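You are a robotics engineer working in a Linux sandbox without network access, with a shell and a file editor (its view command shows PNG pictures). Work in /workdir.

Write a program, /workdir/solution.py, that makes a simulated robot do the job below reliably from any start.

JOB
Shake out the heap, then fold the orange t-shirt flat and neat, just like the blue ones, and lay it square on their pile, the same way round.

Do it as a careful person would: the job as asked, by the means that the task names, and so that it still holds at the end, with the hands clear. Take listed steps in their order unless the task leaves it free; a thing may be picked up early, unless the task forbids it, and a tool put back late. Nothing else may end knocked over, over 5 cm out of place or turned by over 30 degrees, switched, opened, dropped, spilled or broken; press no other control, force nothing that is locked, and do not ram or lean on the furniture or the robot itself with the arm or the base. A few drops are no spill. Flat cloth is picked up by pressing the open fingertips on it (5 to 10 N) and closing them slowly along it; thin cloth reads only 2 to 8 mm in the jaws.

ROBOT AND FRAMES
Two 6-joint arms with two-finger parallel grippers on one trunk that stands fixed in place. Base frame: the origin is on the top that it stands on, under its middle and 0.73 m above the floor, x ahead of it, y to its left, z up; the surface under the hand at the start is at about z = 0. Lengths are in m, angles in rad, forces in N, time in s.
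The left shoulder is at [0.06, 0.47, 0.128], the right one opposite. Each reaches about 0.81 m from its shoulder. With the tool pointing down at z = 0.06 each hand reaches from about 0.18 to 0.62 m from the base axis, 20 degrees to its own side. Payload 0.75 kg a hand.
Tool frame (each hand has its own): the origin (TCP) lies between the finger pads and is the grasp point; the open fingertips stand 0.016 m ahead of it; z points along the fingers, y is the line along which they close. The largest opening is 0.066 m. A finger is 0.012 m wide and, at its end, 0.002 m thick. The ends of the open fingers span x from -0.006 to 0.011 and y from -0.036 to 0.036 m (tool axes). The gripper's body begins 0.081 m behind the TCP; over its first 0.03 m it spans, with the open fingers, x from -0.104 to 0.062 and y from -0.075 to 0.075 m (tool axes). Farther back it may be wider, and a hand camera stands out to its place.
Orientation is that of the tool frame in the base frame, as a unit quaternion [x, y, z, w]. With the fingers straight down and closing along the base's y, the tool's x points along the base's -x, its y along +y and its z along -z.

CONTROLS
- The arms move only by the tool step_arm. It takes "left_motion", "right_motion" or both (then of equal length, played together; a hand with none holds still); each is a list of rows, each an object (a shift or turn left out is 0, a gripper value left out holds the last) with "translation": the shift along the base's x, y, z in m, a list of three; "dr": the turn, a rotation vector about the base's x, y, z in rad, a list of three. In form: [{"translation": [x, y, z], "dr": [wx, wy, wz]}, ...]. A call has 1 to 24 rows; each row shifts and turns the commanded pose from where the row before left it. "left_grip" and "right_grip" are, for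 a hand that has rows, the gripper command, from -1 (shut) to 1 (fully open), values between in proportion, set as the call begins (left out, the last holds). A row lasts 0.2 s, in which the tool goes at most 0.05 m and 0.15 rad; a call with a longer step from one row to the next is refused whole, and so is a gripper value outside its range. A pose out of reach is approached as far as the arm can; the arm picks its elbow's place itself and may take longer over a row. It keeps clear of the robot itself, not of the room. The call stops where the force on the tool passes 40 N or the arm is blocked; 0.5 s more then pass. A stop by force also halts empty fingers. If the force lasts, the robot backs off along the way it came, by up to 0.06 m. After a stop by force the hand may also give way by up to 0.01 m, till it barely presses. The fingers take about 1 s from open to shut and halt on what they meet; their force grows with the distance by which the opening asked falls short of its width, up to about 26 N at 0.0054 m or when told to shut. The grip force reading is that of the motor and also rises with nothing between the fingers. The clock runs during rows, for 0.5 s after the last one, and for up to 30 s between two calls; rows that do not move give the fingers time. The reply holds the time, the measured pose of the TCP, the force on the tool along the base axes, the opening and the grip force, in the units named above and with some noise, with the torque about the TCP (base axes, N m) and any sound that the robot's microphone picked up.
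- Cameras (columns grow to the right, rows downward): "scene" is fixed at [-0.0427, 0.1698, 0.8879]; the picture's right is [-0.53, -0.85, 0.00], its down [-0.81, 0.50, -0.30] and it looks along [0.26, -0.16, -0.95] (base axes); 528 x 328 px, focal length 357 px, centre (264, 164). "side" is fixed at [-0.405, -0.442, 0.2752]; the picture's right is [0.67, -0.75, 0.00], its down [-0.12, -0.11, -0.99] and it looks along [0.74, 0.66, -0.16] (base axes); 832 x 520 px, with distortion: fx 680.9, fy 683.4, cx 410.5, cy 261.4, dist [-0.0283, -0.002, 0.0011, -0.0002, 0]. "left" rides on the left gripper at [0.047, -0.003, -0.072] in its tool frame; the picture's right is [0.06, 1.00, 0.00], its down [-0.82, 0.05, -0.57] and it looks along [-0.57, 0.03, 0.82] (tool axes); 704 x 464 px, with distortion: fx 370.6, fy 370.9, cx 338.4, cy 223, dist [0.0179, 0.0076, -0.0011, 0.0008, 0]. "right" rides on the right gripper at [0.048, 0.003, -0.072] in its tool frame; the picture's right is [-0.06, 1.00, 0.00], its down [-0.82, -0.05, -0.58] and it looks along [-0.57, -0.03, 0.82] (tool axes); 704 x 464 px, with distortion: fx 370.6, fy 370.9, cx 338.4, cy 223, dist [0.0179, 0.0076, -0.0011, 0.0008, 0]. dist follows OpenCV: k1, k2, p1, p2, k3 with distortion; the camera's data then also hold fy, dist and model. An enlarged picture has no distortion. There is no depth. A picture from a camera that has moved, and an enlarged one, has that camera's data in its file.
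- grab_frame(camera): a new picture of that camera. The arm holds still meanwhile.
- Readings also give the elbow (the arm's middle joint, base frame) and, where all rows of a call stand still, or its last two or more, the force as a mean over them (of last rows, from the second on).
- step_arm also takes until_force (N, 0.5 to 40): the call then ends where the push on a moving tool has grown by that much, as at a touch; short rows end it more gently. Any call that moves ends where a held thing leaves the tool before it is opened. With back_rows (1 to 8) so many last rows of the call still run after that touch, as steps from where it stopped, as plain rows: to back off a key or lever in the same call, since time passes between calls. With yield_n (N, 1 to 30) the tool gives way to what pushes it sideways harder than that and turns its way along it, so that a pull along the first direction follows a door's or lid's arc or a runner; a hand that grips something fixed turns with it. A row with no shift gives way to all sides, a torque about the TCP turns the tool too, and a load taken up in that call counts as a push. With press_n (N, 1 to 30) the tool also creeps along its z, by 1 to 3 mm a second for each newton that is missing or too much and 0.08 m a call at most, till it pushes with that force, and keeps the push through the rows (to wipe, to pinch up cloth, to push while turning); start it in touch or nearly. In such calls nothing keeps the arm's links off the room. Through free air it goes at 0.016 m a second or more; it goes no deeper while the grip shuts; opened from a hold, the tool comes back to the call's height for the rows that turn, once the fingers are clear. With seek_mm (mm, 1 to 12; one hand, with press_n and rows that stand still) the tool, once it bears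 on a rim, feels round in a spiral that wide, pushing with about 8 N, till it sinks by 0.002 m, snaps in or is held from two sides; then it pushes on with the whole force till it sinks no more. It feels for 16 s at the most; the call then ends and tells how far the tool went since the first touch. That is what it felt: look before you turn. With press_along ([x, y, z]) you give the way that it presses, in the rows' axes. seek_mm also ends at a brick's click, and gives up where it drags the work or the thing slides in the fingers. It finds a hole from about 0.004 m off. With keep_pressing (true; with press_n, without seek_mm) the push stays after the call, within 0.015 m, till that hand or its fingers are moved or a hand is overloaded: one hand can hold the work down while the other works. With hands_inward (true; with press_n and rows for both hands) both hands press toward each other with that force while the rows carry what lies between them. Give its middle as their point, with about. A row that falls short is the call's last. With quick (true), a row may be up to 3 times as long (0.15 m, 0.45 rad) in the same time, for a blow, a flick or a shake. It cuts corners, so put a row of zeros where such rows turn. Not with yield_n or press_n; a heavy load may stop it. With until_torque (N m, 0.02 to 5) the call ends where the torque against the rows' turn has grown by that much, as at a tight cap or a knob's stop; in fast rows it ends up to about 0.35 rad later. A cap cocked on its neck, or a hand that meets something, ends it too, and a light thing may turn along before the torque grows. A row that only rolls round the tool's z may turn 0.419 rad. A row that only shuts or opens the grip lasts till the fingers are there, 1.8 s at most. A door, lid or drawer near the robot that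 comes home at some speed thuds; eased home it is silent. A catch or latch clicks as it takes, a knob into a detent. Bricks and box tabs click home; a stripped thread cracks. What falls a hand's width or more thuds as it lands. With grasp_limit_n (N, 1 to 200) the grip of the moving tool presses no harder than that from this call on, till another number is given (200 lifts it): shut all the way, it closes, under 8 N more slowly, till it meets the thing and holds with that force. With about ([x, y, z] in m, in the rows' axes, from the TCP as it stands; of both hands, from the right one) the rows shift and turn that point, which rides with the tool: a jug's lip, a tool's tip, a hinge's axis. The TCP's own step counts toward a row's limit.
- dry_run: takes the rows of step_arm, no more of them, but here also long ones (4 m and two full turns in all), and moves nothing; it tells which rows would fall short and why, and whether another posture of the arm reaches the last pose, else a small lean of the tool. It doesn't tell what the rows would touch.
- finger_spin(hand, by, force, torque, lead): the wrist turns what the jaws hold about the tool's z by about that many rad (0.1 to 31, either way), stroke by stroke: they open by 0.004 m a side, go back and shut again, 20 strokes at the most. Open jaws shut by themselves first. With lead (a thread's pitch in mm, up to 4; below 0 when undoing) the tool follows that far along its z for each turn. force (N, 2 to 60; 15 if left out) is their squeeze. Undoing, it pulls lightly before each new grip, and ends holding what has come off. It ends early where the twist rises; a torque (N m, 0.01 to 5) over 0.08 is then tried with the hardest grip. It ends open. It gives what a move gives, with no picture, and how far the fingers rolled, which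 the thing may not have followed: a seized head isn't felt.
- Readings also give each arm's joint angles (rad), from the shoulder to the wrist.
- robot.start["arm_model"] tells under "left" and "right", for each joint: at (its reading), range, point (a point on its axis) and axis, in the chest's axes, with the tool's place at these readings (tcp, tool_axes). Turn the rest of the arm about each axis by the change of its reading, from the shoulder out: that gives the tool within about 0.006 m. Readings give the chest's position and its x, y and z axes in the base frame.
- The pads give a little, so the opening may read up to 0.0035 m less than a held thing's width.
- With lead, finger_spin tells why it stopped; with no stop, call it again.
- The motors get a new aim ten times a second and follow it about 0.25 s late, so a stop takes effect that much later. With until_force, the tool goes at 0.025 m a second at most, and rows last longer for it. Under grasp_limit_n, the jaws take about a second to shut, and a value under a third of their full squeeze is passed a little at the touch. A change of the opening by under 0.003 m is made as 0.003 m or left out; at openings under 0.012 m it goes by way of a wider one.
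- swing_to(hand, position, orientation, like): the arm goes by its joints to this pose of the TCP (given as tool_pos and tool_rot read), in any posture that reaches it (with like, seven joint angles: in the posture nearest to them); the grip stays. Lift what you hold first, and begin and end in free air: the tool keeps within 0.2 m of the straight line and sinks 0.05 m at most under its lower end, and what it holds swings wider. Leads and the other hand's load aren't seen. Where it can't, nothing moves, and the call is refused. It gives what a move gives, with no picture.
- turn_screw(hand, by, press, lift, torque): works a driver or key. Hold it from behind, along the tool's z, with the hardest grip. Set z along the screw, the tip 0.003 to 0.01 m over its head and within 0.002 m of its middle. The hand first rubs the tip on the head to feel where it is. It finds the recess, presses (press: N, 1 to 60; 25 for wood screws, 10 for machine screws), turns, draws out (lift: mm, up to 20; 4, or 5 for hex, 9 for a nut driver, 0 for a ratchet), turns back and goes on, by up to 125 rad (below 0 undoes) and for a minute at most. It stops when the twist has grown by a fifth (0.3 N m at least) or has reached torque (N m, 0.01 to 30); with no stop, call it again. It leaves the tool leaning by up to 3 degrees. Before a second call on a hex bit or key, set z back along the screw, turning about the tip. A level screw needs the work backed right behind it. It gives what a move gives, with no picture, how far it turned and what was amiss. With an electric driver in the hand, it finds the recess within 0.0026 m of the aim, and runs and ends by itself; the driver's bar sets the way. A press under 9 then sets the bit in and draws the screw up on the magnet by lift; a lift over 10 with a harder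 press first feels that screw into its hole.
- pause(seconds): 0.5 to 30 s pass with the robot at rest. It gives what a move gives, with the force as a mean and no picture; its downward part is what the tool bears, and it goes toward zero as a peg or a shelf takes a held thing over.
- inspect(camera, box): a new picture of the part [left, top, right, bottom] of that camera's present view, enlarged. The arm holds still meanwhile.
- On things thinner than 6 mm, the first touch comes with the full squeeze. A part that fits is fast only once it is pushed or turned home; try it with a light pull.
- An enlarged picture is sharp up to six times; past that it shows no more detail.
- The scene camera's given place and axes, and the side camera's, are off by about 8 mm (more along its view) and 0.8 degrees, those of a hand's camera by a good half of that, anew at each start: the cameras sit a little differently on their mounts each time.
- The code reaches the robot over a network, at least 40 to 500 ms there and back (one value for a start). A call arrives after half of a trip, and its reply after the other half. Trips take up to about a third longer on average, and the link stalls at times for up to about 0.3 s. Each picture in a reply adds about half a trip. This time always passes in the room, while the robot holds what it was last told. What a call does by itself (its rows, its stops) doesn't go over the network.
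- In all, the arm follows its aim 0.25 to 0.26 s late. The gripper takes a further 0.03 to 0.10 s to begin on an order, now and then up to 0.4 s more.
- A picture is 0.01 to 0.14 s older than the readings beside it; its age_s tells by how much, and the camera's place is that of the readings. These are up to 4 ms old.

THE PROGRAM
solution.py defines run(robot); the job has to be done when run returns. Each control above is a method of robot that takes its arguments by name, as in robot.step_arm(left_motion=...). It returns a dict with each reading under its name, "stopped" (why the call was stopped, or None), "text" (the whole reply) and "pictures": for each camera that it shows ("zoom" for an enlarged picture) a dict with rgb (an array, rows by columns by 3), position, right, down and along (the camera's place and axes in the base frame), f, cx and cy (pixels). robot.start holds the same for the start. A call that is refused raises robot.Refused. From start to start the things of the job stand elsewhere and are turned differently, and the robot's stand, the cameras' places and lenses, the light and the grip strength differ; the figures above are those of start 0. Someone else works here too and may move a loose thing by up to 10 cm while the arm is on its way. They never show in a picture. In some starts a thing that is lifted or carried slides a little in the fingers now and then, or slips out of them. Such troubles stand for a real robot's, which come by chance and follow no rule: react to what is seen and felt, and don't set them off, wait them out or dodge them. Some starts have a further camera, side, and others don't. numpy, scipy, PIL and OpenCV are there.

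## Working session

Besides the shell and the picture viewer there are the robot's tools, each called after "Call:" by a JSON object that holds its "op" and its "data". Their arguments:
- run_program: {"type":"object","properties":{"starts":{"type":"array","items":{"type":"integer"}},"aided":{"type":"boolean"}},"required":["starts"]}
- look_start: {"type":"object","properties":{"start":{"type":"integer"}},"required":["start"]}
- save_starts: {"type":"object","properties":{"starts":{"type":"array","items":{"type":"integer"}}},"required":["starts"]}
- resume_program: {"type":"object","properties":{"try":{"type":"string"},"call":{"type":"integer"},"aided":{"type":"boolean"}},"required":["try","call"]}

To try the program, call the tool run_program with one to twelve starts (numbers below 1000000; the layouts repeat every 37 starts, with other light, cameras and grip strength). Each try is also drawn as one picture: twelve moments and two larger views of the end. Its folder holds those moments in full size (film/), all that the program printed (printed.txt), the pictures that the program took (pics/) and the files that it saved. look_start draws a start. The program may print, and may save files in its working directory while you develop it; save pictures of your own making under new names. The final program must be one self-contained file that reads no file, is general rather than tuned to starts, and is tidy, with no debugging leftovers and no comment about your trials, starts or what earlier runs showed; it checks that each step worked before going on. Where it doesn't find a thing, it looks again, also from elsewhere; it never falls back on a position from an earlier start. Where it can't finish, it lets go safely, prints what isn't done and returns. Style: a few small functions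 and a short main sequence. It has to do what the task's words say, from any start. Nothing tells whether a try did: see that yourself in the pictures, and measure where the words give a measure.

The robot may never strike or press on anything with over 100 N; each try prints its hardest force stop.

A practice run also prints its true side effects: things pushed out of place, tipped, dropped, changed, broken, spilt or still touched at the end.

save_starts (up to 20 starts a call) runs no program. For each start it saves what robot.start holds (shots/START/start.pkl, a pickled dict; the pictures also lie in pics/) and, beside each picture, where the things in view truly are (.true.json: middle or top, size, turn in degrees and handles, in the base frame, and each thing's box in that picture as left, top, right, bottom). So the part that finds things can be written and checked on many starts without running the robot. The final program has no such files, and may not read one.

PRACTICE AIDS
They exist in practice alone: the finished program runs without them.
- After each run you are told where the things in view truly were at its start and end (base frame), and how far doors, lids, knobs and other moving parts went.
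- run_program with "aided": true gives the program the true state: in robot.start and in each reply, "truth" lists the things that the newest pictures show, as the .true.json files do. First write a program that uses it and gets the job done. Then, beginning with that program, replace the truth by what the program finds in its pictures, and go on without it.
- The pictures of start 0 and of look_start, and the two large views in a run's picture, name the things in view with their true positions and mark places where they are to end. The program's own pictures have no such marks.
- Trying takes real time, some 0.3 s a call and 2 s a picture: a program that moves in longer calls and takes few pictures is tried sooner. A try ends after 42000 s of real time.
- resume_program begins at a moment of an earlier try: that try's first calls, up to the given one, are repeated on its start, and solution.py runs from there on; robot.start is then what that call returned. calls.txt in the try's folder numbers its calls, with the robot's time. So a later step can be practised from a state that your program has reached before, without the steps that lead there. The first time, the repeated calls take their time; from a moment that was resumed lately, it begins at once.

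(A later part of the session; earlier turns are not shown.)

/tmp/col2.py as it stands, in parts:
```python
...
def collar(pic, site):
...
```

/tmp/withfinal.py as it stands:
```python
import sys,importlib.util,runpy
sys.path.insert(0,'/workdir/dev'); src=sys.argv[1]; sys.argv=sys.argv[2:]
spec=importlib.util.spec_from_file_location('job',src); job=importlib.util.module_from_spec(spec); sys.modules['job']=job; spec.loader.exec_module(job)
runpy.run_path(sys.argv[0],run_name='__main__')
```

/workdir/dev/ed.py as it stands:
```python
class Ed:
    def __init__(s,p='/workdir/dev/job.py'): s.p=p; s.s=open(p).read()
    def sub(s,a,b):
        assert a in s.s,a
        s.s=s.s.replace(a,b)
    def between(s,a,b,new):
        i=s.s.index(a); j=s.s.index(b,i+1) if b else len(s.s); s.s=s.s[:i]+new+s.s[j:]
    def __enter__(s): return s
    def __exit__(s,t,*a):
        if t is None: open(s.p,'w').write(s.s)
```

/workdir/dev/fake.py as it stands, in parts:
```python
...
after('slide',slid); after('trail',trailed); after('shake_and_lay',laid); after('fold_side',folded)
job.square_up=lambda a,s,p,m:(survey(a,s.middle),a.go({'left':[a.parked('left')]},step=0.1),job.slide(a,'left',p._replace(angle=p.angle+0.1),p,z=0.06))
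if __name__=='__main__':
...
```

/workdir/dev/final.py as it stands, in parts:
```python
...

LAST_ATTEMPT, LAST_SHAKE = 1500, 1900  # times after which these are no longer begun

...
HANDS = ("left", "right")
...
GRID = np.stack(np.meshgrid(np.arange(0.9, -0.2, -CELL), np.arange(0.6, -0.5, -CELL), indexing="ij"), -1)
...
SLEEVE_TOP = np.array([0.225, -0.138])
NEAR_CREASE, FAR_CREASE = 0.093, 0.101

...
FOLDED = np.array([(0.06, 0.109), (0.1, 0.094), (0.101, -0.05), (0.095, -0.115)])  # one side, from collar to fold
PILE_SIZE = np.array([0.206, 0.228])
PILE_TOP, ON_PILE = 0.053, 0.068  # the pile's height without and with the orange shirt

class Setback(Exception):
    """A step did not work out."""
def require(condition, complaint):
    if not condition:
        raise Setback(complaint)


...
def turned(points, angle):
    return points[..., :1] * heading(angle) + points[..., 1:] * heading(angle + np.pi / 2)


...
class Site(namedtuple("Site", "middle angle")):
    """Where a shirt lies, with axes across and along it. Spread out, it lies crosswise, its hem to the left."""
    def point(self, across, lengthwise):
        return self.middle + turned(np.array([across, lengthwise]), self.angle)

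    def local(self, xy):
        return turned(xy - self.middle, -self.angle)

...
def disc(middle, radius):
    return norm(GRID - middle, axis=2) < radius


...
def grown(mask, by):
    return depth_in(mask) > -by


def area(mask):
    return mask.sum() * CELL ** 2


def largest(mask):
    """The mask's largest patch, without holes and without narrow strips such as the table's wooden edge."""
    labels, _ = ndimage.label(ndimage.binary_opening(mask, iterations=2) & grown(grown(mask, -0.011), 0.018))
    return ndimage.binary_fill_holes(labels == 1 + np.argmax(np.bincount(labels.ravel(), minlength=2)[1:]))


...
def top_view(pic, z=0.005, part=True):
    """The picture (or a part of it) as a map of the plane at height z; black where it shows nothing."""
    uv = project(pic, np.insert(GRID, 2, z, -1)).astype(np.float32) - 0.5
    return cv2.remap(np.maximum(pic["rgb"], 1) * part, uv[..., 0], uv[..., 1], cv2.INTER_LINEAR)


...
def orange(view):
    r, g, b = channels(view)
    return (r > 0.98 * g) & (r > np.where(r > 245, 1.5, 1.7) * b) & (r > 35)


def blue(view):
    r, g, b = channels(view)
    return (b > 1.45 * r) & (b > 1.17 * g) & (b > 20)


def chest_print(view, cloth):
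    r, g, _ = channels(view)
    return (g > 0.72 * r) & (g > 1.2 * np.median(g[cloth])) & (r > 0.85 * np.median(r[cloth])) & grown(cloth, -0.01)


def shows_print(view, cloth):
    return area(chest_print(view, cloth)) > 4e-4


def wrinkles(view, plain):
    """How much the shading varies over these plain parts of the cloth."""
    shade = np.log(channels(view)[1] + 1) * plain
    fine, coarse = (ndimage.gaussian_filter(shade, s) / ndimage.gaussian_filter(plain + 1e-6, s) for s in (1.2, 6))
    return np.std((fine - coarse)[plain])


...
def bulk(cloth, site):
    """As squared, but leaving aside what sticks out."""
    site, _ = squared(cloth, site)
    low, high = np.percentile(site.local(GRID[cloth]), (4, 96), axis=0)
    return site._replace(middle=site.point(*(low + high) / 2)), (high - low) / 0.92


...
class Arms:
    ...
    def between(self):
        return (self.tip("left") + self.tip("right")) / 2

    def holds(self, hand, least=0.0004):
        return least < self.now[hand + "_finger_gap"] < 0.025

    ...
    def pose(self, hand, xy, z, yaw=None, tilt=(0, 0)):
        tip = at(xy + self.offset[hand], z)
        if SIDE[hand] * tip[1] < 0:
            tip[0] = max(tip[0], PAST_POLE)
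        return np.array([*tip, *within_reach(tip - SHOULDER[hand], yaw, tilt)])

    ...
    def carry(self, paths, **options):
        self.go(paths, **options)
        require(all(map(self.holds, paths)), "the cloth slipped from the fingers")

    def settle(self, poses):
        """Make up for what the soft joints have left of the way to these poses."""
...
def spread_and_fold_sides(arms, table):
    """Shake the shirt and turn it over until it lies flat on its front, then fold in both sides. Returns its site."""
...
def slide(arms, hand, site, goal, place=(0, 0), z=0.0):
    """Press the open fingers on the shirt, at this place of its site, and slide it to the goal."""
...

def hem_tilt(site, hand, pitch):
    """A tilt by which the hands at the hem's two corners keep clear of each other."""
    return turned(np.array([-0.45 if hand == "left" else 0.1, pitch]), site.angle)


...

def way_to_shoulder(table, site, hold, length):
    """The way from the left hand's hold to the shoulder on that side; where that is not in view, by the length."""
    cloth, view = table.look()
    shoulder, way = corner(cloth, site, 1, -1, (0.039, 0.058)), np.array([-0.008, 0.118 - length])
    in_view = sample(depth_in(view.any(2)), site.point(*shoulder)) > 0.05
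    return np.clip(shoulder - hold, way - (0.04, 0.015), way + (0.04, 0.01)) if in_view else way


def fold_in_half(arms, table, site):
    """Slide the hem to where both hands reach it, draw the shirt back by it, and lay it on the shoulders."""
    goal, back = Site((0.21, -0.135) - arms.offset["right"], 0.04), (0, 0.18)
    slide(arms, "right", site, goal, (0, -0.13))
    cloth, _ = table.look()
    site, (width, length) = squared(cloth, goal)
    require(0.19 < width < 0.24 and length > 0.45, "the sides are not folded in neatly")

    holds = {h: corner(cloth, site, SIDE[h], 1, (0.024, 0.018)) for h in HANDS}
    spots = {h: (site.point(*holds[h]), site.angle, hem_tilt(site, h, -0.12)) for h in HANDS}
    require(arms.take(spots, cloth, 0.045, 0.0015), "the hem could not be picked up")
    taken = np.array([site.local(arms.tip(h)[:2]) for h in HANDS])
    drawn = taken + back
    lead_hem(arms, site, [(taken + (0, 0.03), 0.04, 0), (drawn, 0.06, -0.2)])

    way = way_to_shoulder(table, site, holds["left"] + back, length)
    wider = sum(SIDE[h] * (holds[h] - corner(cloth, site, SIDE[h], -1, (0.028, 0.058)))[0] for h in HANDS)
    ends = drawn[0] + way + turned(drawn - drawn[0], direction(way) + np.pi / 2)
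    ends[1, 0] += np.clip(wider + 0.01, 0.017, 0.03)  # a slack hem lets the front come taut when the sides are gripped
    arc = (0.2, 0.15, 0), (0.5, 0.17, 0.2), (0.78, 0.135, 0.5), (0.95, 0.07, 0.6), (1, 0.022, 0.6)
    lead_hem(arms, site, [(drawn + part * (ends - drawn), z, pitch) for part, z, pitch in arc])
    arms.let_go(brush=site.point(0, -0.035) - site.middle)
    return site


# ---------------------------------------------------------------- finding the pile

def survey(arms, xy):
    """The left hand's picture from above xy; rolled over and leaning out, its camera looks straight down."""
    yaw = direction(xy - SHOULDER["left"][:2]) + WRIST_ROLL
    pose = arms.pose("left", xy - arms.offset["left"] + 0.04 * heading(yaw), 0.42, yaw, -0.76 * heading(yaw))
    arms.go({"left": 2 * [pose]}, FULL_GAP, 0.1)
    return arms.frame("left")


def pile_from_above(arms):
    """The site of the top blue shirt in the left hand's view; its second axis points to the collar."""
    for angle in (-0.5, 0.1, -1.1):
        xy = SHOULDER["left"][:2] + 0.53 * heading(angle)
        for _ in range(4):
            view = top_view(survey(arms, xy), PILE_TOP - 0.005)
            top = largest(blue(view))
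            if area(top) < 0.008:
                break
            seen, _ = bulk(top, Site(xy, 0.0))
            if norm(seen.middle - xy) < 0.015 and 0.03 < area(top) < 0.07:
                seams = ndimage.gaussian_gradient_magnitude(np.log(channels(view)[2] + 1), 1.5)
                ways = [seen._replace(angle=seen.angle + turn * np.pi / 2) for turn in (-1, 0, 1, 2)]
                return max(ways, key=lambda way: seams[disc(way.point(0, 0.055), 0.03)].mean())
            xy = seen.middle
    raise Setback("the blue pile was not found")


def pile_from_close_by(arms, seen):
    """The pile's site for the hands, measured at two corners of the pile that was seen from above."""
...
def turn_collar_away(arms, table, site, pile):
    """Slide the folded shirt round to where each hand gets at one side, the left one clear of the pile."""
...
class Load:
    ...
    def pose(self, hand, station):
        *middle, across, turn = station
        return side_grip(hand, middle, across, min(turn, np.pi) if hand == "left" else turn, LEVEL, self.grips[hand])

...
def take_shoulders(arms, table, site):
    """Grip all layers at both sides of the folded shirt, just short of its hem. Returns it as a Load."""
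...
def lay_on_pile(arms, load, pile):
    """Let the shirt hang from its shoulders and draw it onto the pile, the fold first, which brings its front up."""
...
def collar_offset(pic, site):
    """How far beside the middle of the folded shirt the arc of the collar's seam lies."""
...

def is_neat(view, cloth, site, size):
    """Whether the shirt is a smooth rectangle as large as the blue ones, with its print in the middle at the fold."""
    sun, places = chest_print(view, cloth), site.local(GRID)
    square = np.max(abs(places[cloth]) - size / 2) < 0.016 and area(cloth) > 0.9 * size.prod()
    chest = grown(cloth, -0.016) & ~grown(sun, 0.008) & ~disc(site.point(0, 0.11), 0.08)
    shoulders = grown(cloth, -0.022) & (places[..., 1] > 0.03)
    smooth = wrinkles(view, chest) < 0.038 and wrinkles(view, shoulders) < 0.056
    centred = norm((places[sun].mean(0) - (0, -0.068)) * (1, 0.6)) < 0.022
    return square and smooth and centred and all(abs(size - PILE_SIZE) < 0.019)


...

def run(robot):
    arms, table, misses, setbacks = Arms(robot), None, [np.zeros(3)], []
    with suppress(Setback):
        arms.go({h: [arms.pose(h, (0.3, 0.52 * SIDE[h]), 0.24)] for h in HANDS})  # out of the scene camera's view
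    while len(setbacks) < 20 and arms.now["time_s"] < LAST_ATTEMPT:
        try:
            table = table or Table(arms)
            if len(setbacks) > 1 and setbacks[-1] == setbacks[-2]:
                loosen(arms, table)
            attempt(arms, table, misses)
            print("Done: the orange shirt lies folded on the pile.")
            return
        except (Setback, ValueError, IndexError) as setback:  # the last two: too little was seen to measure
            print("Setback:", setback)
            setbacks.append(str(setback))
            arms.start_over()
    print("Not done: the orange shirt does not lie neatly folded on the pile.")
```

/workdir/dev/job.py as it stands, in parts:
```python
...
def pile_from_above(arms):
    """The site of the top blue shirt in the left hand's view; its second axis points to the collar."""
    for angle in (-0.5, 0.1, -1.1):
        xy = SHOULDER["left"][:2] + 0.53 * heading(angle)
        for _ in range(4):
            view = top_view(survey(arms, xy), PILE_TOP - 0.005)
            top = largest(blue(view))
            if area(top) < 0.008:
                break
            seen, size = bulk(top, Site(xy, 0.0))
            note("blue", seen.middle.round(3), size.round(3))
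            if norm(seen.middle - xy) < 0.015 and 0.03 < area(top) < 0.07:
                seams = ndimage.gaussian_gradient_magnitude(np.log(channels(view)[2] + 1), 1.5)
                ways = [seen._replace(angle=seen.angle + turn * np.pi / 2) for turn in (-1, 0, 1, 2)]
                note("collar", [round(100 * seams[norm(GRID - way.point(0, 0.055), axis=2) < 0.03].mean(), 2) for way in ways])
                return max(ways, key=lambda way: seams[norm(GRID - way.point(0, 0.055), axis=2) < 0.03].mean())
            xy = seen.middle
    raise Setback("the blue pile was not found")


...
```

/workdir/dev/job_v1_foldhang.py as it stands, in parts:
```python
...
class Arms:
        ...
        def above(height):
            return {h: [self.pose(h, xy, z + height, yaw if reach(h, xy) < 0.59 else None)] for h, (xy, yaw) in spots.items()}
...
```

View /workdir/pics/m0.png

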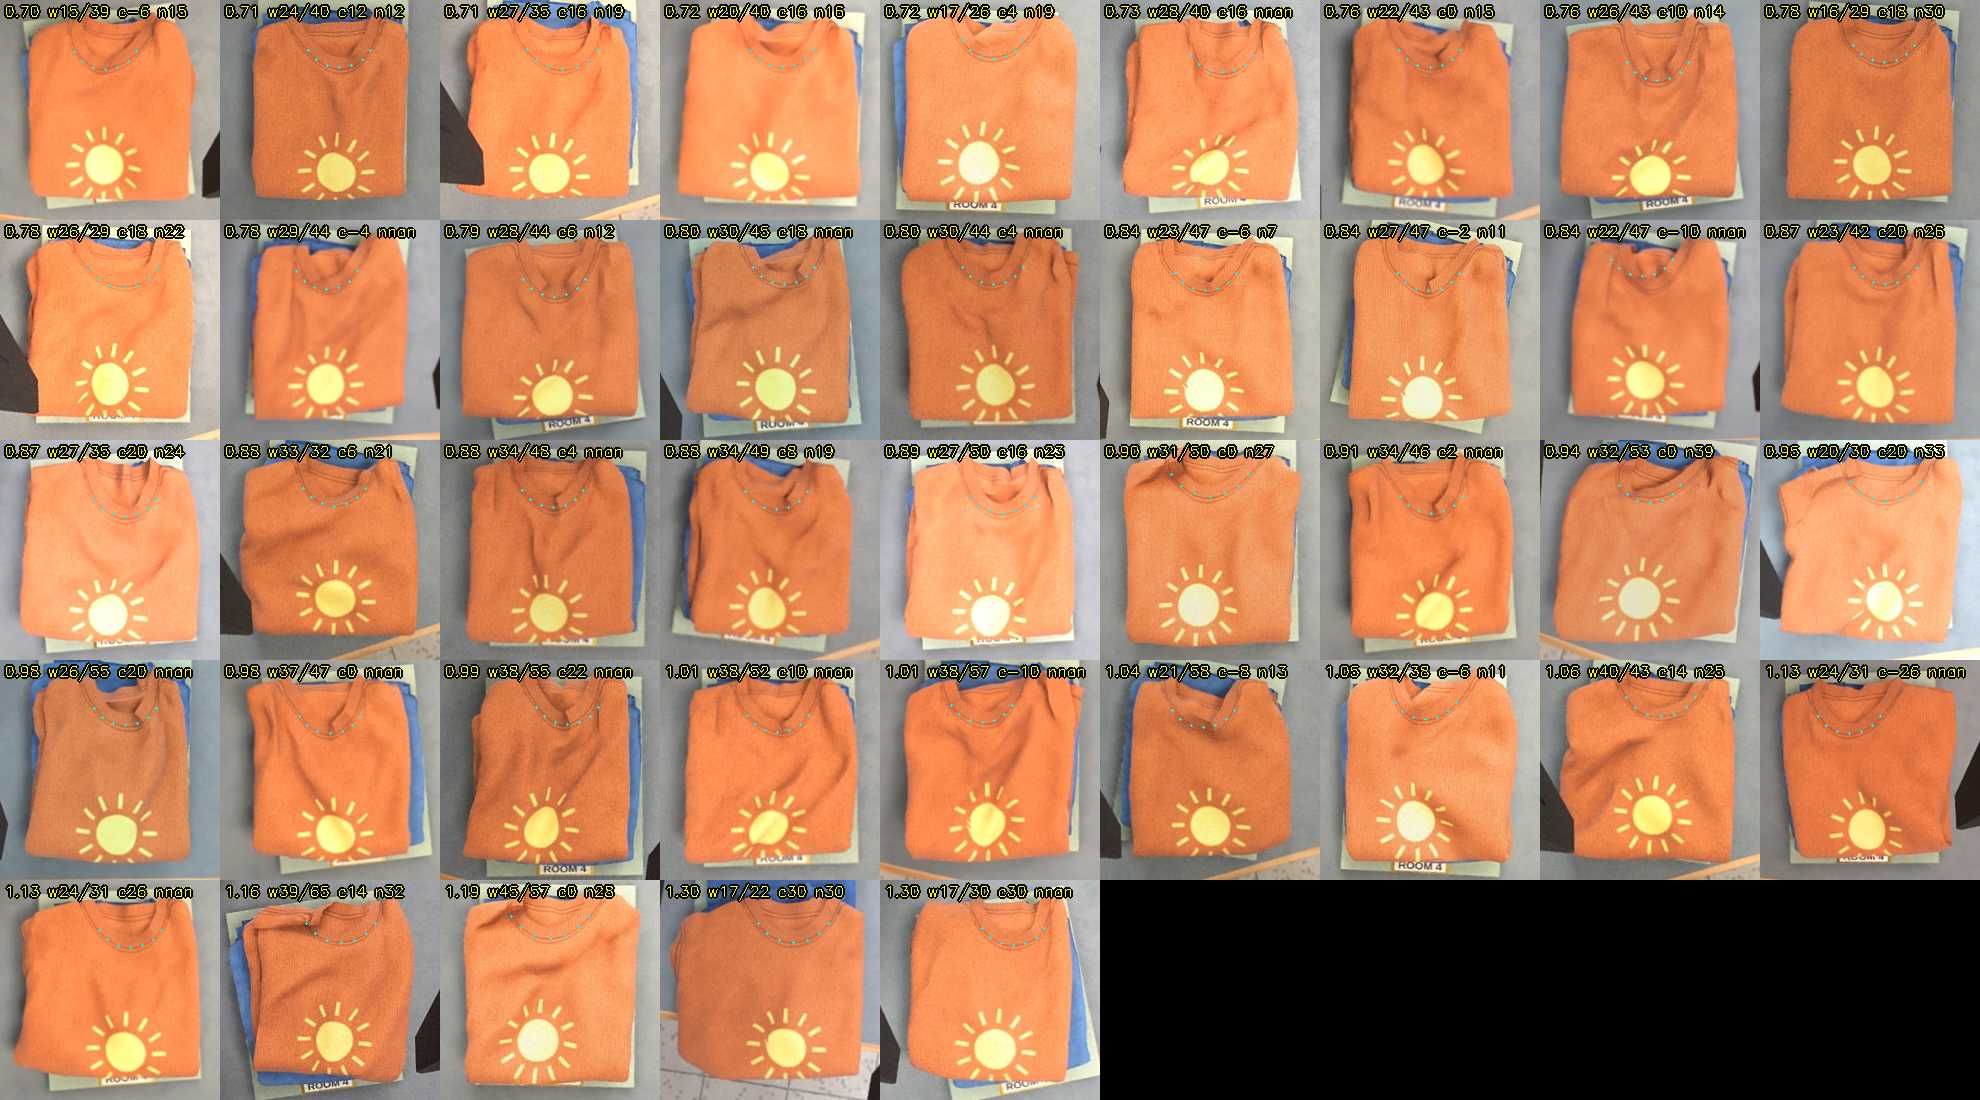

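```bash
cd /workdir && PYTHONPATH=dev python3 - <<'EOF'
from ed import Ed
with Ed('/workdir/dev/final.py') as e:
    e.sub('LAST_ATTEMPT, LAST_SHAKE = 1500, 1900','LAST_ATTEMPT, LAST_SHAKE = 1900, 2200')
    e.sub('NEAR_CREASE, FAR_CREASE = 0.093, 0.101','NEAR_CREASE, FAR_CREASE = 0.0925, 0.104')
    e.sub('PILE_SIZE = np.array([0.206, 0.228])\n','TAPER = (0.007, 0.002)  # by which a blue shirt measures more than its bulk\n')
    e.between('def hem_tilt(','def way_to_shoulder','''def hem_tilts(site, left_pitch, right_pitch):
    """Tilts by which the hands at the hem's two corners keep clear of each other."""
    return dict(zip(HANDS, turned(np.array([(-0.45, left_pitch), (0.1, right_pitch)]), site.angle)))


def lead_hem(arms, site, way, tilts):
    """Carry the hem through a list of (both hands' places in the site's axes, height)."""
    paths = {h: [arms.pose(h, site.point(*places[i]), z, site.angle, tilts[h]) for places, z in way]
             for i, h in enumerate(HANDS)}
    arms.carry(paths, step=0.045)
    arms.settle({h: path[-1] for h, path in paths.items()})


''')
    e.sub('''    spots = {h: (site.point(*holds[h]), site.angle, hem_tilt(site, h, -0.12)) for h in HANDS}
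''','''    spots = {h: (site.point(*holds[h]), site.angle, tilt) for h, tilt in hem_tilts(site, -0.12, -0.12).items()}
''')
    e.sub('''    lead_hem(arms, site, [(taken + (0, 0.03), 0.04, 0), (drawn, 0.06, -0.2)])
''','''    lead_hem(arms, site, [(taken + (0, 0.03), 0.04), (drawn, 0.06)], hem_tilts(site, -0.2, -0.12))
''')
    e.sub('''    arc = (0.2, 0.15, 0), (0.5, 0.17, 0.2), (0.78, 0.135, 0.5), (0.95, 0.07, 0.6), (1, 0.022, 0.6)
    lead_hem(arms, site, [(drawn + part * (ends - drawn), z, pitch) for part, z, pitch in arc])
''','''    arc = (0.2, 0.15), (0.5, 0.17), (0.78, 0.135), (0.95, 0.07), (1, 0.022)
    lead_hem(arms, site, [(drawn + part * (ends - drawn), z) for part, z in arc], hem_tilts(site, -0.35, 0.6))
''')
    e.sub('''# ---------------------------------------------------------------- finding the pile

''','''# ---------------------------------------------------------------- finding the pile

Pile = namedtuple("Pile", "site seen size")  # its site for the hands, and its site and size as seen from above


''')
    e.sub('''    """The site of the top blue shirt in the left hand's view; its second axis points to the collar."""''',
          '''    """The site and size of the top blue shirt in the left hand's view; the second axis points to the collar."""''')
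    e.sub('''            seen, _ = bulk(top, Site(xy, 0.0))''','''            seen, size = bulk(top, Site(xy, 0.0))''')
    e.sub('''seams[disc(way.point(0, 0.055), 0.03)].mean())
''','''seams[disc(way.point(0, 0.055), 0.03)].mean()), size + TAPER
''')
    e.between('def is_neat(','def run(robot)','''def untidiness(pic, view, cloth, site):
    """How wrinkled the folded shirt is, or how far off its middle the collar or the print lies; about 1 will do."""
    sun, places = chest_print(view, cloth), site.local(GRID)
    chest = grown(cloth, -0.016) & ~grown(sun, 0.008) & ~disc(site.point(0, 0.11), 0.08)
    shoulders = grown(cloth, -0.022) & (places[..., 1] > 0.03)
    print_offset = norm((places[sun].mean(0) - (0, -0.068)) * (1, 0.6))
    return max(wrinkles(view, chest) / 0.038, wrinkles(view, shoulders) / 0.056,
               print_offset / 0.022, collar_offset(pic, site) / 0.018)


def inspect_pile(arms, pile):
    """Look at the shirt from above. Returns its site, how far its edges are off the pile's, and whether it is neat."""
    pic = survey(arms, pile.seen.middle)
    arms.go({"left": [arms.parked("left")]}, step=0.1)
    view = top_view(pic, ON_PILE)
    cloth = grown(grown(largest(orange(view)), 0.06), -0.06)  # with the print, which may show pale
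    require(area(cloth) > 0.03 and shows_print(view, cloth), "the shirt does not lie face up on the pile")
    site, size = bulk(cloth, pile.seen)
    off_size, sticks_out = abs(size - pile.size), np.max(abs(site.local(GRID[cloth])) - size / 2)
    off_edges = max(abs(pile.seen.local(site.middle)) + off_size / 2) + 0.05 * abs(site.angle - pile.seen.angle)
    covers = area(largest(blue(view))) < 0.009
    square = max(off_size) < 0.019 and sticks_out < 0.016 and area(cloth) > 0.9 * size.prod()
    standard = np.interp(arms.now["time_s"] / LAST_ATTEMPT, (0.4, 1), (0.87, 1.15))  # strict while time is left
    return site, off_edges if covers else np.inf, square and untidiness(pic, view, cloth, site) < standard


def square_up(arms, pile, misses):
    """Slide the shirt until its edges lie on those of the pile. How far off it was laid is added to misses."""
    middle, angle = pile.site
    for slides, most in enumerate((0.018, 0.02, 0.022)):
        site, off_edges, neat = inspect_pile(arms, pile)
        shift, turn = site.middle - pile.seen.middle, site.angle - pile.seen.angle
        if slides == 0:
            misses.append(np.clip([*shift, turn], (-0.02, -0.02, -0.1), (0.02, 0.02, 0.1)))
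        require(neat, "the shirt on the pile is not neat")
        if off_edges < most and abs(turn) < 6 * most:
            return
        if slides < 2:
            scale = 1 / max(norm(shift), 0.012)
            beyond = Site(middle - 0.017 * scale * shift, angle - 0.5 * turn)  # the arm and the layers give
            leading = (0.05, 0.02) * site.local(pile.seen.middle) * scale  # pulled, the cloth does not ruck up
            slide(arms, "left", Site(middle + shift, angle + turn), beyond, leading, PILE_TOP + 0.006)
    raise Setback("the shirt is not square on the pile")


# ---------------------------------------------------------------- the job

def attempt(arms, table, misses):
    strip = spread_and_fold_sides(arms, table)
    folded = fold_in_half(arms, table, strip)
    seen, size = pile_from_above(arms)
    pile = Pile(pile_from_close_by(arms, seen), seen, size)
    *shift, turn = 0.5 * np.sum(misses, 0)
    goal = Site(pile.site.middle - shift, pile.site.angle - turn)
    load = take_shoulders(arms, table, turn_collar_away(arms, table, folded, goal))
    lay_on_pile(arms, load, goal)
    square_up(arms, pile, misses)


''')
EOF
awk 'length>120{print FILENAME": "FNR": "length}' dev/final.py; python3 /tmp/names.py dev/final.py | grep -v "unused local"
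cat > /tmp/sq3.py <<'EOF'
import sys,pickle; sys.path.insert(0,'/workdir/dev')
import viz, final as job
from final import *
class A:
    now={'time_s':500}
    def go(s,*a,**k): pass
    def parked(s,h): pass
def sl(*a): raise Setback('slide')
job.slide=sl; u=job.untidiness; last=[None]
def un(*a): last[0]=round(u(*a),2); return u(*a)
job.untidiness=un; ip=job.inspect_pile
def insp(*a): r=ip(*a); last.append(round(r[1],3)); return r
job.inspect_pile=insp
for name,p,bs,bsize,k in pickle.load(open('/tmp/insp.pkl','rb')):
    if name<'050': continue
    pic=viz.load(p); job.survey=lambda a,xy:pic; last[:]=[None]
    try: square_up(A(),Pile(Site(*bs),Site(*bs),bsize+TAPER),[]); r='OK'
    except Setback as e: r=str(e)[-8:]
    print(name,k,r,*last,bsize.round(3))
EOF
timeout 500 python3 /tmp/sq3.py
```

```text
unused globals {'run'}
unused methods {'__init__'} unused attrs set()
attr? pile site 1257
attr? pile size 1247
attr? pile site 1282
attr? pile site 1282
[(29, 'scoop'), (23, 'fold_in_half'), (21, 'lay_on_pile'), (21, 'fit_shirt'), (19, 'spread_and_fold_sides'), (18, 'shake_and_lay'), (17, 'square_up'), (17, 'run')]
050_298#231 0 slide 0.52 0.021 [0.198 0.226]
050_298#241 1 slide 0.61 0.016 [0.198 0.226]
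050_300#209 0 slide 0.48 0.023 [0.195 0.222]
050_300#219 1 not neat None 0.012 [0.195 0.222]
050_300#409 0 OK 0.68 0.015 [0.196 0.222]
050_306#197 0 not neat 0.88 0.019 [0.198 0.225]
050_306#207 1 OK 0.76 0.015 [0.198 0.225]
050_310#198 0 not neat 0.9 0.013 [0.204 0.232]
050_310#208 1 not neat 1.19 0.008 [0.204 0.232]
050_310#411 0 slide 0.72 0.02 [0.204 0.232]
050_310#421 1 not neat 1.05 0.013 [0.204 0.232]
050_314#315 0 slide 0.55 0.035 [0.201 0.228]
050_314#325 1 OK 0.78 0.005 [0.201 0.228]
050_315#380 0 not neat 1.16 0.03 [0.194 0.222]
050_316#221 0 slide 0.84 0.021 [0.198 0.226]
050_316#231 1 OK 0.84 0.011 [0.198 0.226]
050_320#178 0 OK 0.56 0.017 [0.197 0.223]
050_320#188 1 not neat 1.11 0.012 [0.197 0.223]
050_320#376 0 not neat 0.89 0.008 [0.199 0.224]
050_321#200 0 OK 0.67 0.017 [0.191 0.215]
050_321#210 1 OK 0.69 0.009 [0.191 0.215]
050_321#420 0 OK 0.59 0.007 [0.191 0.216]
050_329#274 0 slide 0.54 0.022 [0.199 0.225]
050_329#284 1 slide 0.79 0.016 [0.199 0.225]
050_329#294 2 slide 0.76 0.015 [0.199 0.225]
051_114595#251 0 not neat 1.11 0.028 [0.204 0.231]
051_114595#259 1 not neat None 0.016 [0.204 0.231]
051_114595#717 0 OK 0.61 0.005 [0.204 0.231]
051_15223#298 0 not neat 1.67 0.029 [0.197 0.224]
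051_15223#444 0 slide 0.78 0.023 [0.197 0.224]
051_15223#452 1 not neat 0.89 0.017 [0.197 0.224]
051_15223#460 2 not neat 0.89 0.014 [0.197 0.224]
051_193409#212 0 OK 0.58 0.012 [0.198 0.225]
051_339146#464 0 slide 0.47 0.032 [0.194 0.221]
051_339146#472 1 not neat 1.44 0.023 [0.194 0.221]
051_339146#648 0 slide 0.57 0.016 [0.193 0.221]
051_339146#657 1 OK 0.51 0.007 [0.193 0.221]
051_419131#320 0 OK 0.62 0.011 [0.201 0.227]
051_426810#265 0 OK 0.52 0.011 [0.198 0.225]
051_487593#208 0 not neat 1.44 0.025 [0.197 0.224]
051_487593#343 0 not neat 0.98 0.03 [0.197 0.224]
051_487593#351 1 not neat 0.91 0.008 [0.197 0.224]
051_657118#206 0 not neat None 0.035 [0.2   0.227]
051_657118#523 0 not neat 0.88 0.024 [0.2   0.227]
051_657118#532 1 not neat 1.01 0.012 [0.2   0.227]
051_657118#760 0 OK 0.8 0.009 [0.199 0.227]
051_688015#252 0 not neat 1.22 0.018 [0.204 0.231]
051_84446#355 0 OK 0.78 0.016 [0.193 0.218]
051_84446#363 1 slide 0.7 0.012 [0.193 0.218]
051_84446#372 2 slide 0.84 0.01 [0.193 0.218]
051_846031#241 0 not neat 1.01 0.024 [0.202 0.23 ]
051_973076#233 0 OK 0.48 0.012 [0.199 0.225]
```

```bash
cd /workdir && for r in 047 048 049 050; do echo $r; grep -h "CREASE\|fold_side(" $(ls runs/$r*/solution.py | head -1) | cut -c1-150; done; grep -h "^crease" runs/050*/log.txt | sed 's/np.float64//g' | head -70
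```

```text
047
def fold_side(arms, table, site, holds, sign, line):
            fold_side(arms, table, site, BY_SLEEVE, 1, HALF_WIDTH - 0.4 * excess)
        fold_side(arms, table, site, holds, -1, HALF_WIDTH)
048
def fold_side(arms, table, site, holds, sign, line):
            fold_side(arms, table, site, BY_SLEEVE, 1, HALF_WIDTH - 0.4 * excess)
        fold_side(arms, table, site, holds, -1, HALF_WIDTH)
049
def fold_side(arms, table, site, holds, sign, line):
            fold_side(arms, table, site, BY_SLEEVE, 1, HALF_WIDTH - 0.4 * excess)
        fold_side(arms, table, site, BY_SHOULDER, -1, HALF_WIDTH)
050
NEAR_CREASE, FAR_CREASE, PILE_TOP, ON_PILE, RUN_UP = 0.096, 0.103, 0.053, 0.068, 0.34
def fold_side(arms, table, site, holds, sign, line):
        fit, cost = fit_shirt(cloth, hidden, site, NEAR_CREASE)
        site, excess = Site(fit[:2], fit[2]), fit[4] - NEAR_CREASE
            fold_side(arms, table, site, BY_SLEEVE, 1, FAR_CREASE - 0.4 * excess)
        fold_side(arms, table, site, BY_SHOULDER, -1, NEAR_CREASE)
crease -1 0.096 [0.035 0.117] {'left': (0.02), 'right': (0.016)}
crease -1 0.096 [-0.004  0.098] {'left': (0.001), 'right': (0.003)}
crease 1 0.103 [-0.027  0.106] {'left': (-0.002), 'right': (0.005)}
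crease 1 0.103 [-0.016  0.103] {'left': (-0.003), 'right': (0.001)}
crease -1 0.096 [-0.018  0.097] {'left': (-0.003), 'right': (0.003)}
crease 1 0.104 [-0.01   0.102] {'left': (-0.003), 'right': (-0.001)}
crease -1 0.096 [-0.001  0.106] {'left': (0.01), 'right': (0.01)}
crease -1 0.096 [-0.007  0.097] {'left': (0.0), 'right': (0.003)}
crease 1 0.104 [-0.     0.103] {'left': (-0.001), 'right': (-0.001)}
crease -1 0.096 [0.044 0.109] {'left': (0.02), 'right': (0.007)}
crease -1 0.096 [0.003 0.097] {'left': (0.001), 'right': (0.0)}
crease 1 0.104 [0.011 0.109] {'left': (0.007), 'right': (0.004)}
crease 1 0.104 [-0.004  0.103] {'left': (-0.001), 'right': (-0.0)}
crease -1 0.096 [0.027 0.104] {'left': (0.013), 'right': (0.004)}
crease -1 0.096 [-0.001  0.097] {'left': (0.001), 'right': (0.001)}
crease -1 0.096 [0.014 0.115] {'left': (0.02), 'right': (0.017)}
crease -1 0.096 [-0.008  0.099] {'left': (0.001), 'right': (0.004)}
crease 1 0.104 [-0.058  0.122] {'left': (0.008), 'right': (0.02)}
crease 1 0.104 [-0.033  0.108] {'left': (-0.002), 'right': (0.007)}
crease 1 0.104 [-0.005  0.102] {'left': (-0.002), 'right': (-0.001)}
crease -1 0.096 [0.041 0.101] {'left': (0.012), 'right': (-0.001)}
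crease -1 0.096 [0.    0.097] {'left': (0.001), 'right': (0.001)}
crease 1 0.103 [0.029 0.106] {'left': (0.008), 'right': (-0.0)}
crease 1 0.103 [0.009 0.102] {'left': (0.001), 'right': (-0.002)}
crease -1 0.096 [-0.027  0.103] {'left': (0.002), 'right': (0.011)}
crease -1 0.096 [-0.003  0.098] {'left': (0.001), 'right': (0.002)}
crease 1 0.106 [0.041 0.107] {'left': (0.008), 'right': (-0.003)}
crease 1 0.106 [0.028 0.104] {'left': (0.003), 'right': (-0.004)}
crease -1 0.096 [-0.004  0.114] {'left': (0.017), 'right': (0.019)}
crease -1 0.096 [0.003 0.101] {'left': (0.005), 'right': (0.004)}
crease -1 0.096 [0.005 0.096] {'left': (0.001), 'right': (-0.001)}
crease 1 0.106 [0.028 0.101] {'left': (-0.0), 'right': (-0.008)}
crease 1 0.106 [0.033 0.1  ] {'left': (-0.0), 'right': (0.0)}
crease -1 0.096 [0.028 0.108] {'left': (0.017), 'right': (0.008)}
crease -1 0.096 [0.03  0.099] {'left': (0.008), 'right': (-0.001)}
crease -1 0.096 [-0.002  0.097] {'left': (0.0), 'right': (0.001)}
crease -1 0.096 [-0.036  0.107] {'left': (0.004), 'right': (0.016)}
crease -1 0.096 [-0.002  0.097] {'left': (0.0), 'right': (0.001)}
crease 1 0.103 [0.031 0.099] {'left': (0.002), 'right': (-0.007)}
crease 1 0.103 [0.014 0.1  ] {'left': (-0.001), 'right': (-0.001)}
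crease -1 0.096 [0.009 0.118] {'left': (0.02), 'right': (0.02)}
crease -1 0.096 [-0.03   0.101] {'left': (-0.0), 'right': (0.01)}
crease -1 0.096 [0.014 0.097] {'left': (0.003), 'right': (-0.001)}
crease 1 0.104 [-0.008  0.111] {'left': (0.005), 'right': (0.008)}
crease 1 0.104 [0.001 0.104] {'left': (-0.001), 'right': (-0.001)}
crease -1 0.096 [0.022 0.12 ] {'left': (0.02), 'right': (0.02)}
crease -1 0.096 [-0.007  0.105] {'left': (0.008), 'right': (0.01)}
crease -1 0.096 [0.016 0.097] {'left': (0.004), 'right': (-0.001)}
crease 1 0.104 [0.042 0.088] {'left': (-0.007), 'right': (-0.008)}
crease 1 0.104 [0.043 0.089] {'left': (0.0), 'right': (0.0)}
crease -1 0.096 [0.026 0.098] {'left': (0.007), 'right': (-0.001)}
crease -1 0.096 [0.006 0.093] {'left': (-0.002), 'right': (-0.004)}
crease -1 0.096 [0.005 0.095] {'left': (-0.0), 'right': (-0.002)}
crease 1 0.105 [-0.006  0.106] {'left': (0.0), 'right': (0.002)}
crease -1 0.096 [0.012 0.095] {'left': (0.001), 'right': (-0.003)}
crease 1 0.106 [-0.002  0.113] {'left': (0.006), 'right': (0.007)}
crease 1 0.106 [0.001 0.107] {'left': (0.001), 'right': (0.001)}
crease -1 0.096 [0.012 0.109] {'left': (0.015), 'right': (0.011)}
crease -1 0.096 [0.001 0.098] {'left': (0.002), 'right': (0.002)}
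crease 1 0.103 [-0.026  0.113] {'left': (0.005), 'right': (0.012)}
crease 1 0.103 [-0.015  0.104] {'left': (-0.002), 'right': (0.002)}
crease -1 0.096 [0.005 0.109] {'left': (0.014), 'right': (0.012)}
crease -1 0.096 [-0.009  0.097] {'left': (-0.0), 'right': (0.003)}
crease 1 0.105 [-0.022  0.113] {'left': (0.004), 'right': (0.01)}
crease 1 0.105 [-0.016  0.105] {'left': (-0.003), 'right': (0.001)}
crease -1 0.096 [-0.019  0.109] {'left': (0.009), 'right': (0.015)}
crease -1 0.096 [-0.     0.097] {'left': (0.001), 'right': (0.001)}
crease 1 0.103 [-0.034  0.115] {'left': (0.006), 'right': (0.015)}
crease 1 0.103 [-0.016  0.104] {'left': (-0.002), 'right': (0.002)}
```

```bash
cd /workdir && PYTHONPATH=dev python3 - <<'EOF'
from ed import Ed
with Ed('/workdir/dev/final.py') as e:
    e.sub('NEAR_CREASE, FAR_CREASE = 0.0925, 0.104','NEAR_CREASE, FAR_CREASE = 0.09, 0.106')
    e.sub('''        require(neat, "the shirt on the pile is not neat")
        if off_edges < most and abs(turn) < 6 * most:
            return
''','''        if off_edges < most and abs(turn) < 6 * most:
            require(neat, "the shirt on the pile is not neat")
            return
''')
with Ed('/workdir/dev/fake.py') as e:
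    e.sub("job.square_up=lambda a,s,p,m:(survey(a,s.middle),a.go({'left':[a.parked('left')]},step=0.1),job.slide(a,'left',p._replace(angle=p.angle+0.1),p,z=0.06))",
          "job.square_up=lambda a,p,m:(survey(a,p.seen.middle),a.go({'left':[a.parked('left')]},step=0.1),job.slide(a,'left',p.site._replace(angle=p.site.angle+0.1),p.site,z=0.06))")
EOF
awk 'length>120{print FILENAME": "FNR": "length}' dev/final.py
(timeout 400 python3 /tmp/withfinal.py dev/final.py dev/fake.py 22r 9r > /tmp/a.txt 2>&1 & timeout 400 python3 /tmp/withfinal.py dev/final.py dev/fake.py 0l 2r > /tmp/b.txt 2>&1; wait); cut -c1-500 /tmp/a.txt /tmp/b.txt; timeout 200 python3 /tmp/sq3.py | tail -27 | cut -c1-50; diff dev/final_051.py dev/final.py | grep -c .
```

```text
Done: the orange shirt lies folded on the pile.
22r t 272.8 cpu 9 [] 0 []
Done: the orange shirt lies folded on the pile.
9r t 261.8 cpu 9 [] 10 [(215.7, 'l', 'ROLL', np.float64(2.97)), (224.1, 'l', 'ROLL', np.float64(3.01))]
Done: the orange shirt lies folded on the pile.
0l t 230.7 cpu 7 [] 0 []
Done: the orange shirt lies folded on the pile.
2r t 270.4 cpu 9 [] 9 [(214.9, 'l', 'ROLL', np.float64(2.99)), (223.3, 'l', 'ROLL', np.float64(3.0))]
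051_114595#251 0 slide 1.11 0.028 [0.204 0.231]
051_114595#259 1 not neat None 0.016 [0.204 0.231]
051_114595#717 0 OK 0.61 0.005 [0.204 0.231]
051_15223#298 0 slide 1.67 0.029 [0.197 0.224]
051_15223#444 0 slide 0.78 0.023 [0.197 0.224]
051_15223#452 1 slide 0.89 0.017 [0.197 0.224]
051_15223#460 2 not neat 0.89 0.014 [0.197 0.224]
051_193409#212 0 OK 0.58 0.012 [0.198 0.225]
051_339146#464 0 slide 0.47 0.032 [0.194 0.221]
051_339146#472 1 slide 1.44 0.023 [0.194 0.221]
051_339146#648 0 slide 0.57 0.016 [0.193 0.221]
051_339146#657 1 OK 0.51 0.007 [0.193 0.221]
051_419131#320 0 OK 0.62 0.011 [0.201 0.227]
051_426810#265 0 OK 0.52 0.011 [0.198 0.225]
051_487593#208 0 slide 1.44 0.025 [0.197 0.224]
051_487593#343 0 slide 0.98 0.03 [0.197 0.224]
051_487593#351 1 not neat 0.91 0.008 [0.197 0.224]
051_657118#206 0 slide None 0.035 [0.2   0.227]
051_657118#523 0 slide 0.88 0.024 [0.2   0.227]
051_657118#532 1 not neat 1.01 0.012 [0.2   0.227]
051_657118#760 0 OK 0.8 0.009 [0.199 0.227]
051_688015#252 0 not neat 1.22 0.018 [0.204 0.231]
051_84446#355 0 OK 0.78 0.016 [0.193 0.218]
051_84446#363 1 slide 0.7 0.012 [0.193 0.218]
051_84446#372 2 slide 0.84 0.01 [0.193 0.218]
051_846031#241 0 slide 1.01 0.024 [0.202 0.23 ]
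051_973076#233 0 OK 0.48 0.012 [0.199 0.225]
136
```

```bash
cd /workdir && cp dev/final.py solution.py && cp dev/final.py dev/final_052.py && python3 -c "
import random
random.seed(52); out=[]; old=[6,13,7,12,16,0,4,15,35,26,10,32]
while len(out)<12:
    n=random.randrange(1000,1000000)
    if n%37 not in old+[o%37 for o in out]: out.append(n)
print(out,[o%37 for o in out])"
```

```text
[282350, 538486, 508365, 390044, 427617, 167878, 838528, 434040, 2185, 571567, 249769, 179566] [3, 25, 22, 27, 8, 9, 34, 30, 2, 28, 19, 5]
```

```bash
cd /workdir && cmp solution.py dev/final_052.py && echo same && wc -l solution.py && python3 -c "import ast;ast.parse(open('solution.py').read());print('ok')"
```

```text
same
1304 solution.py
ok
```

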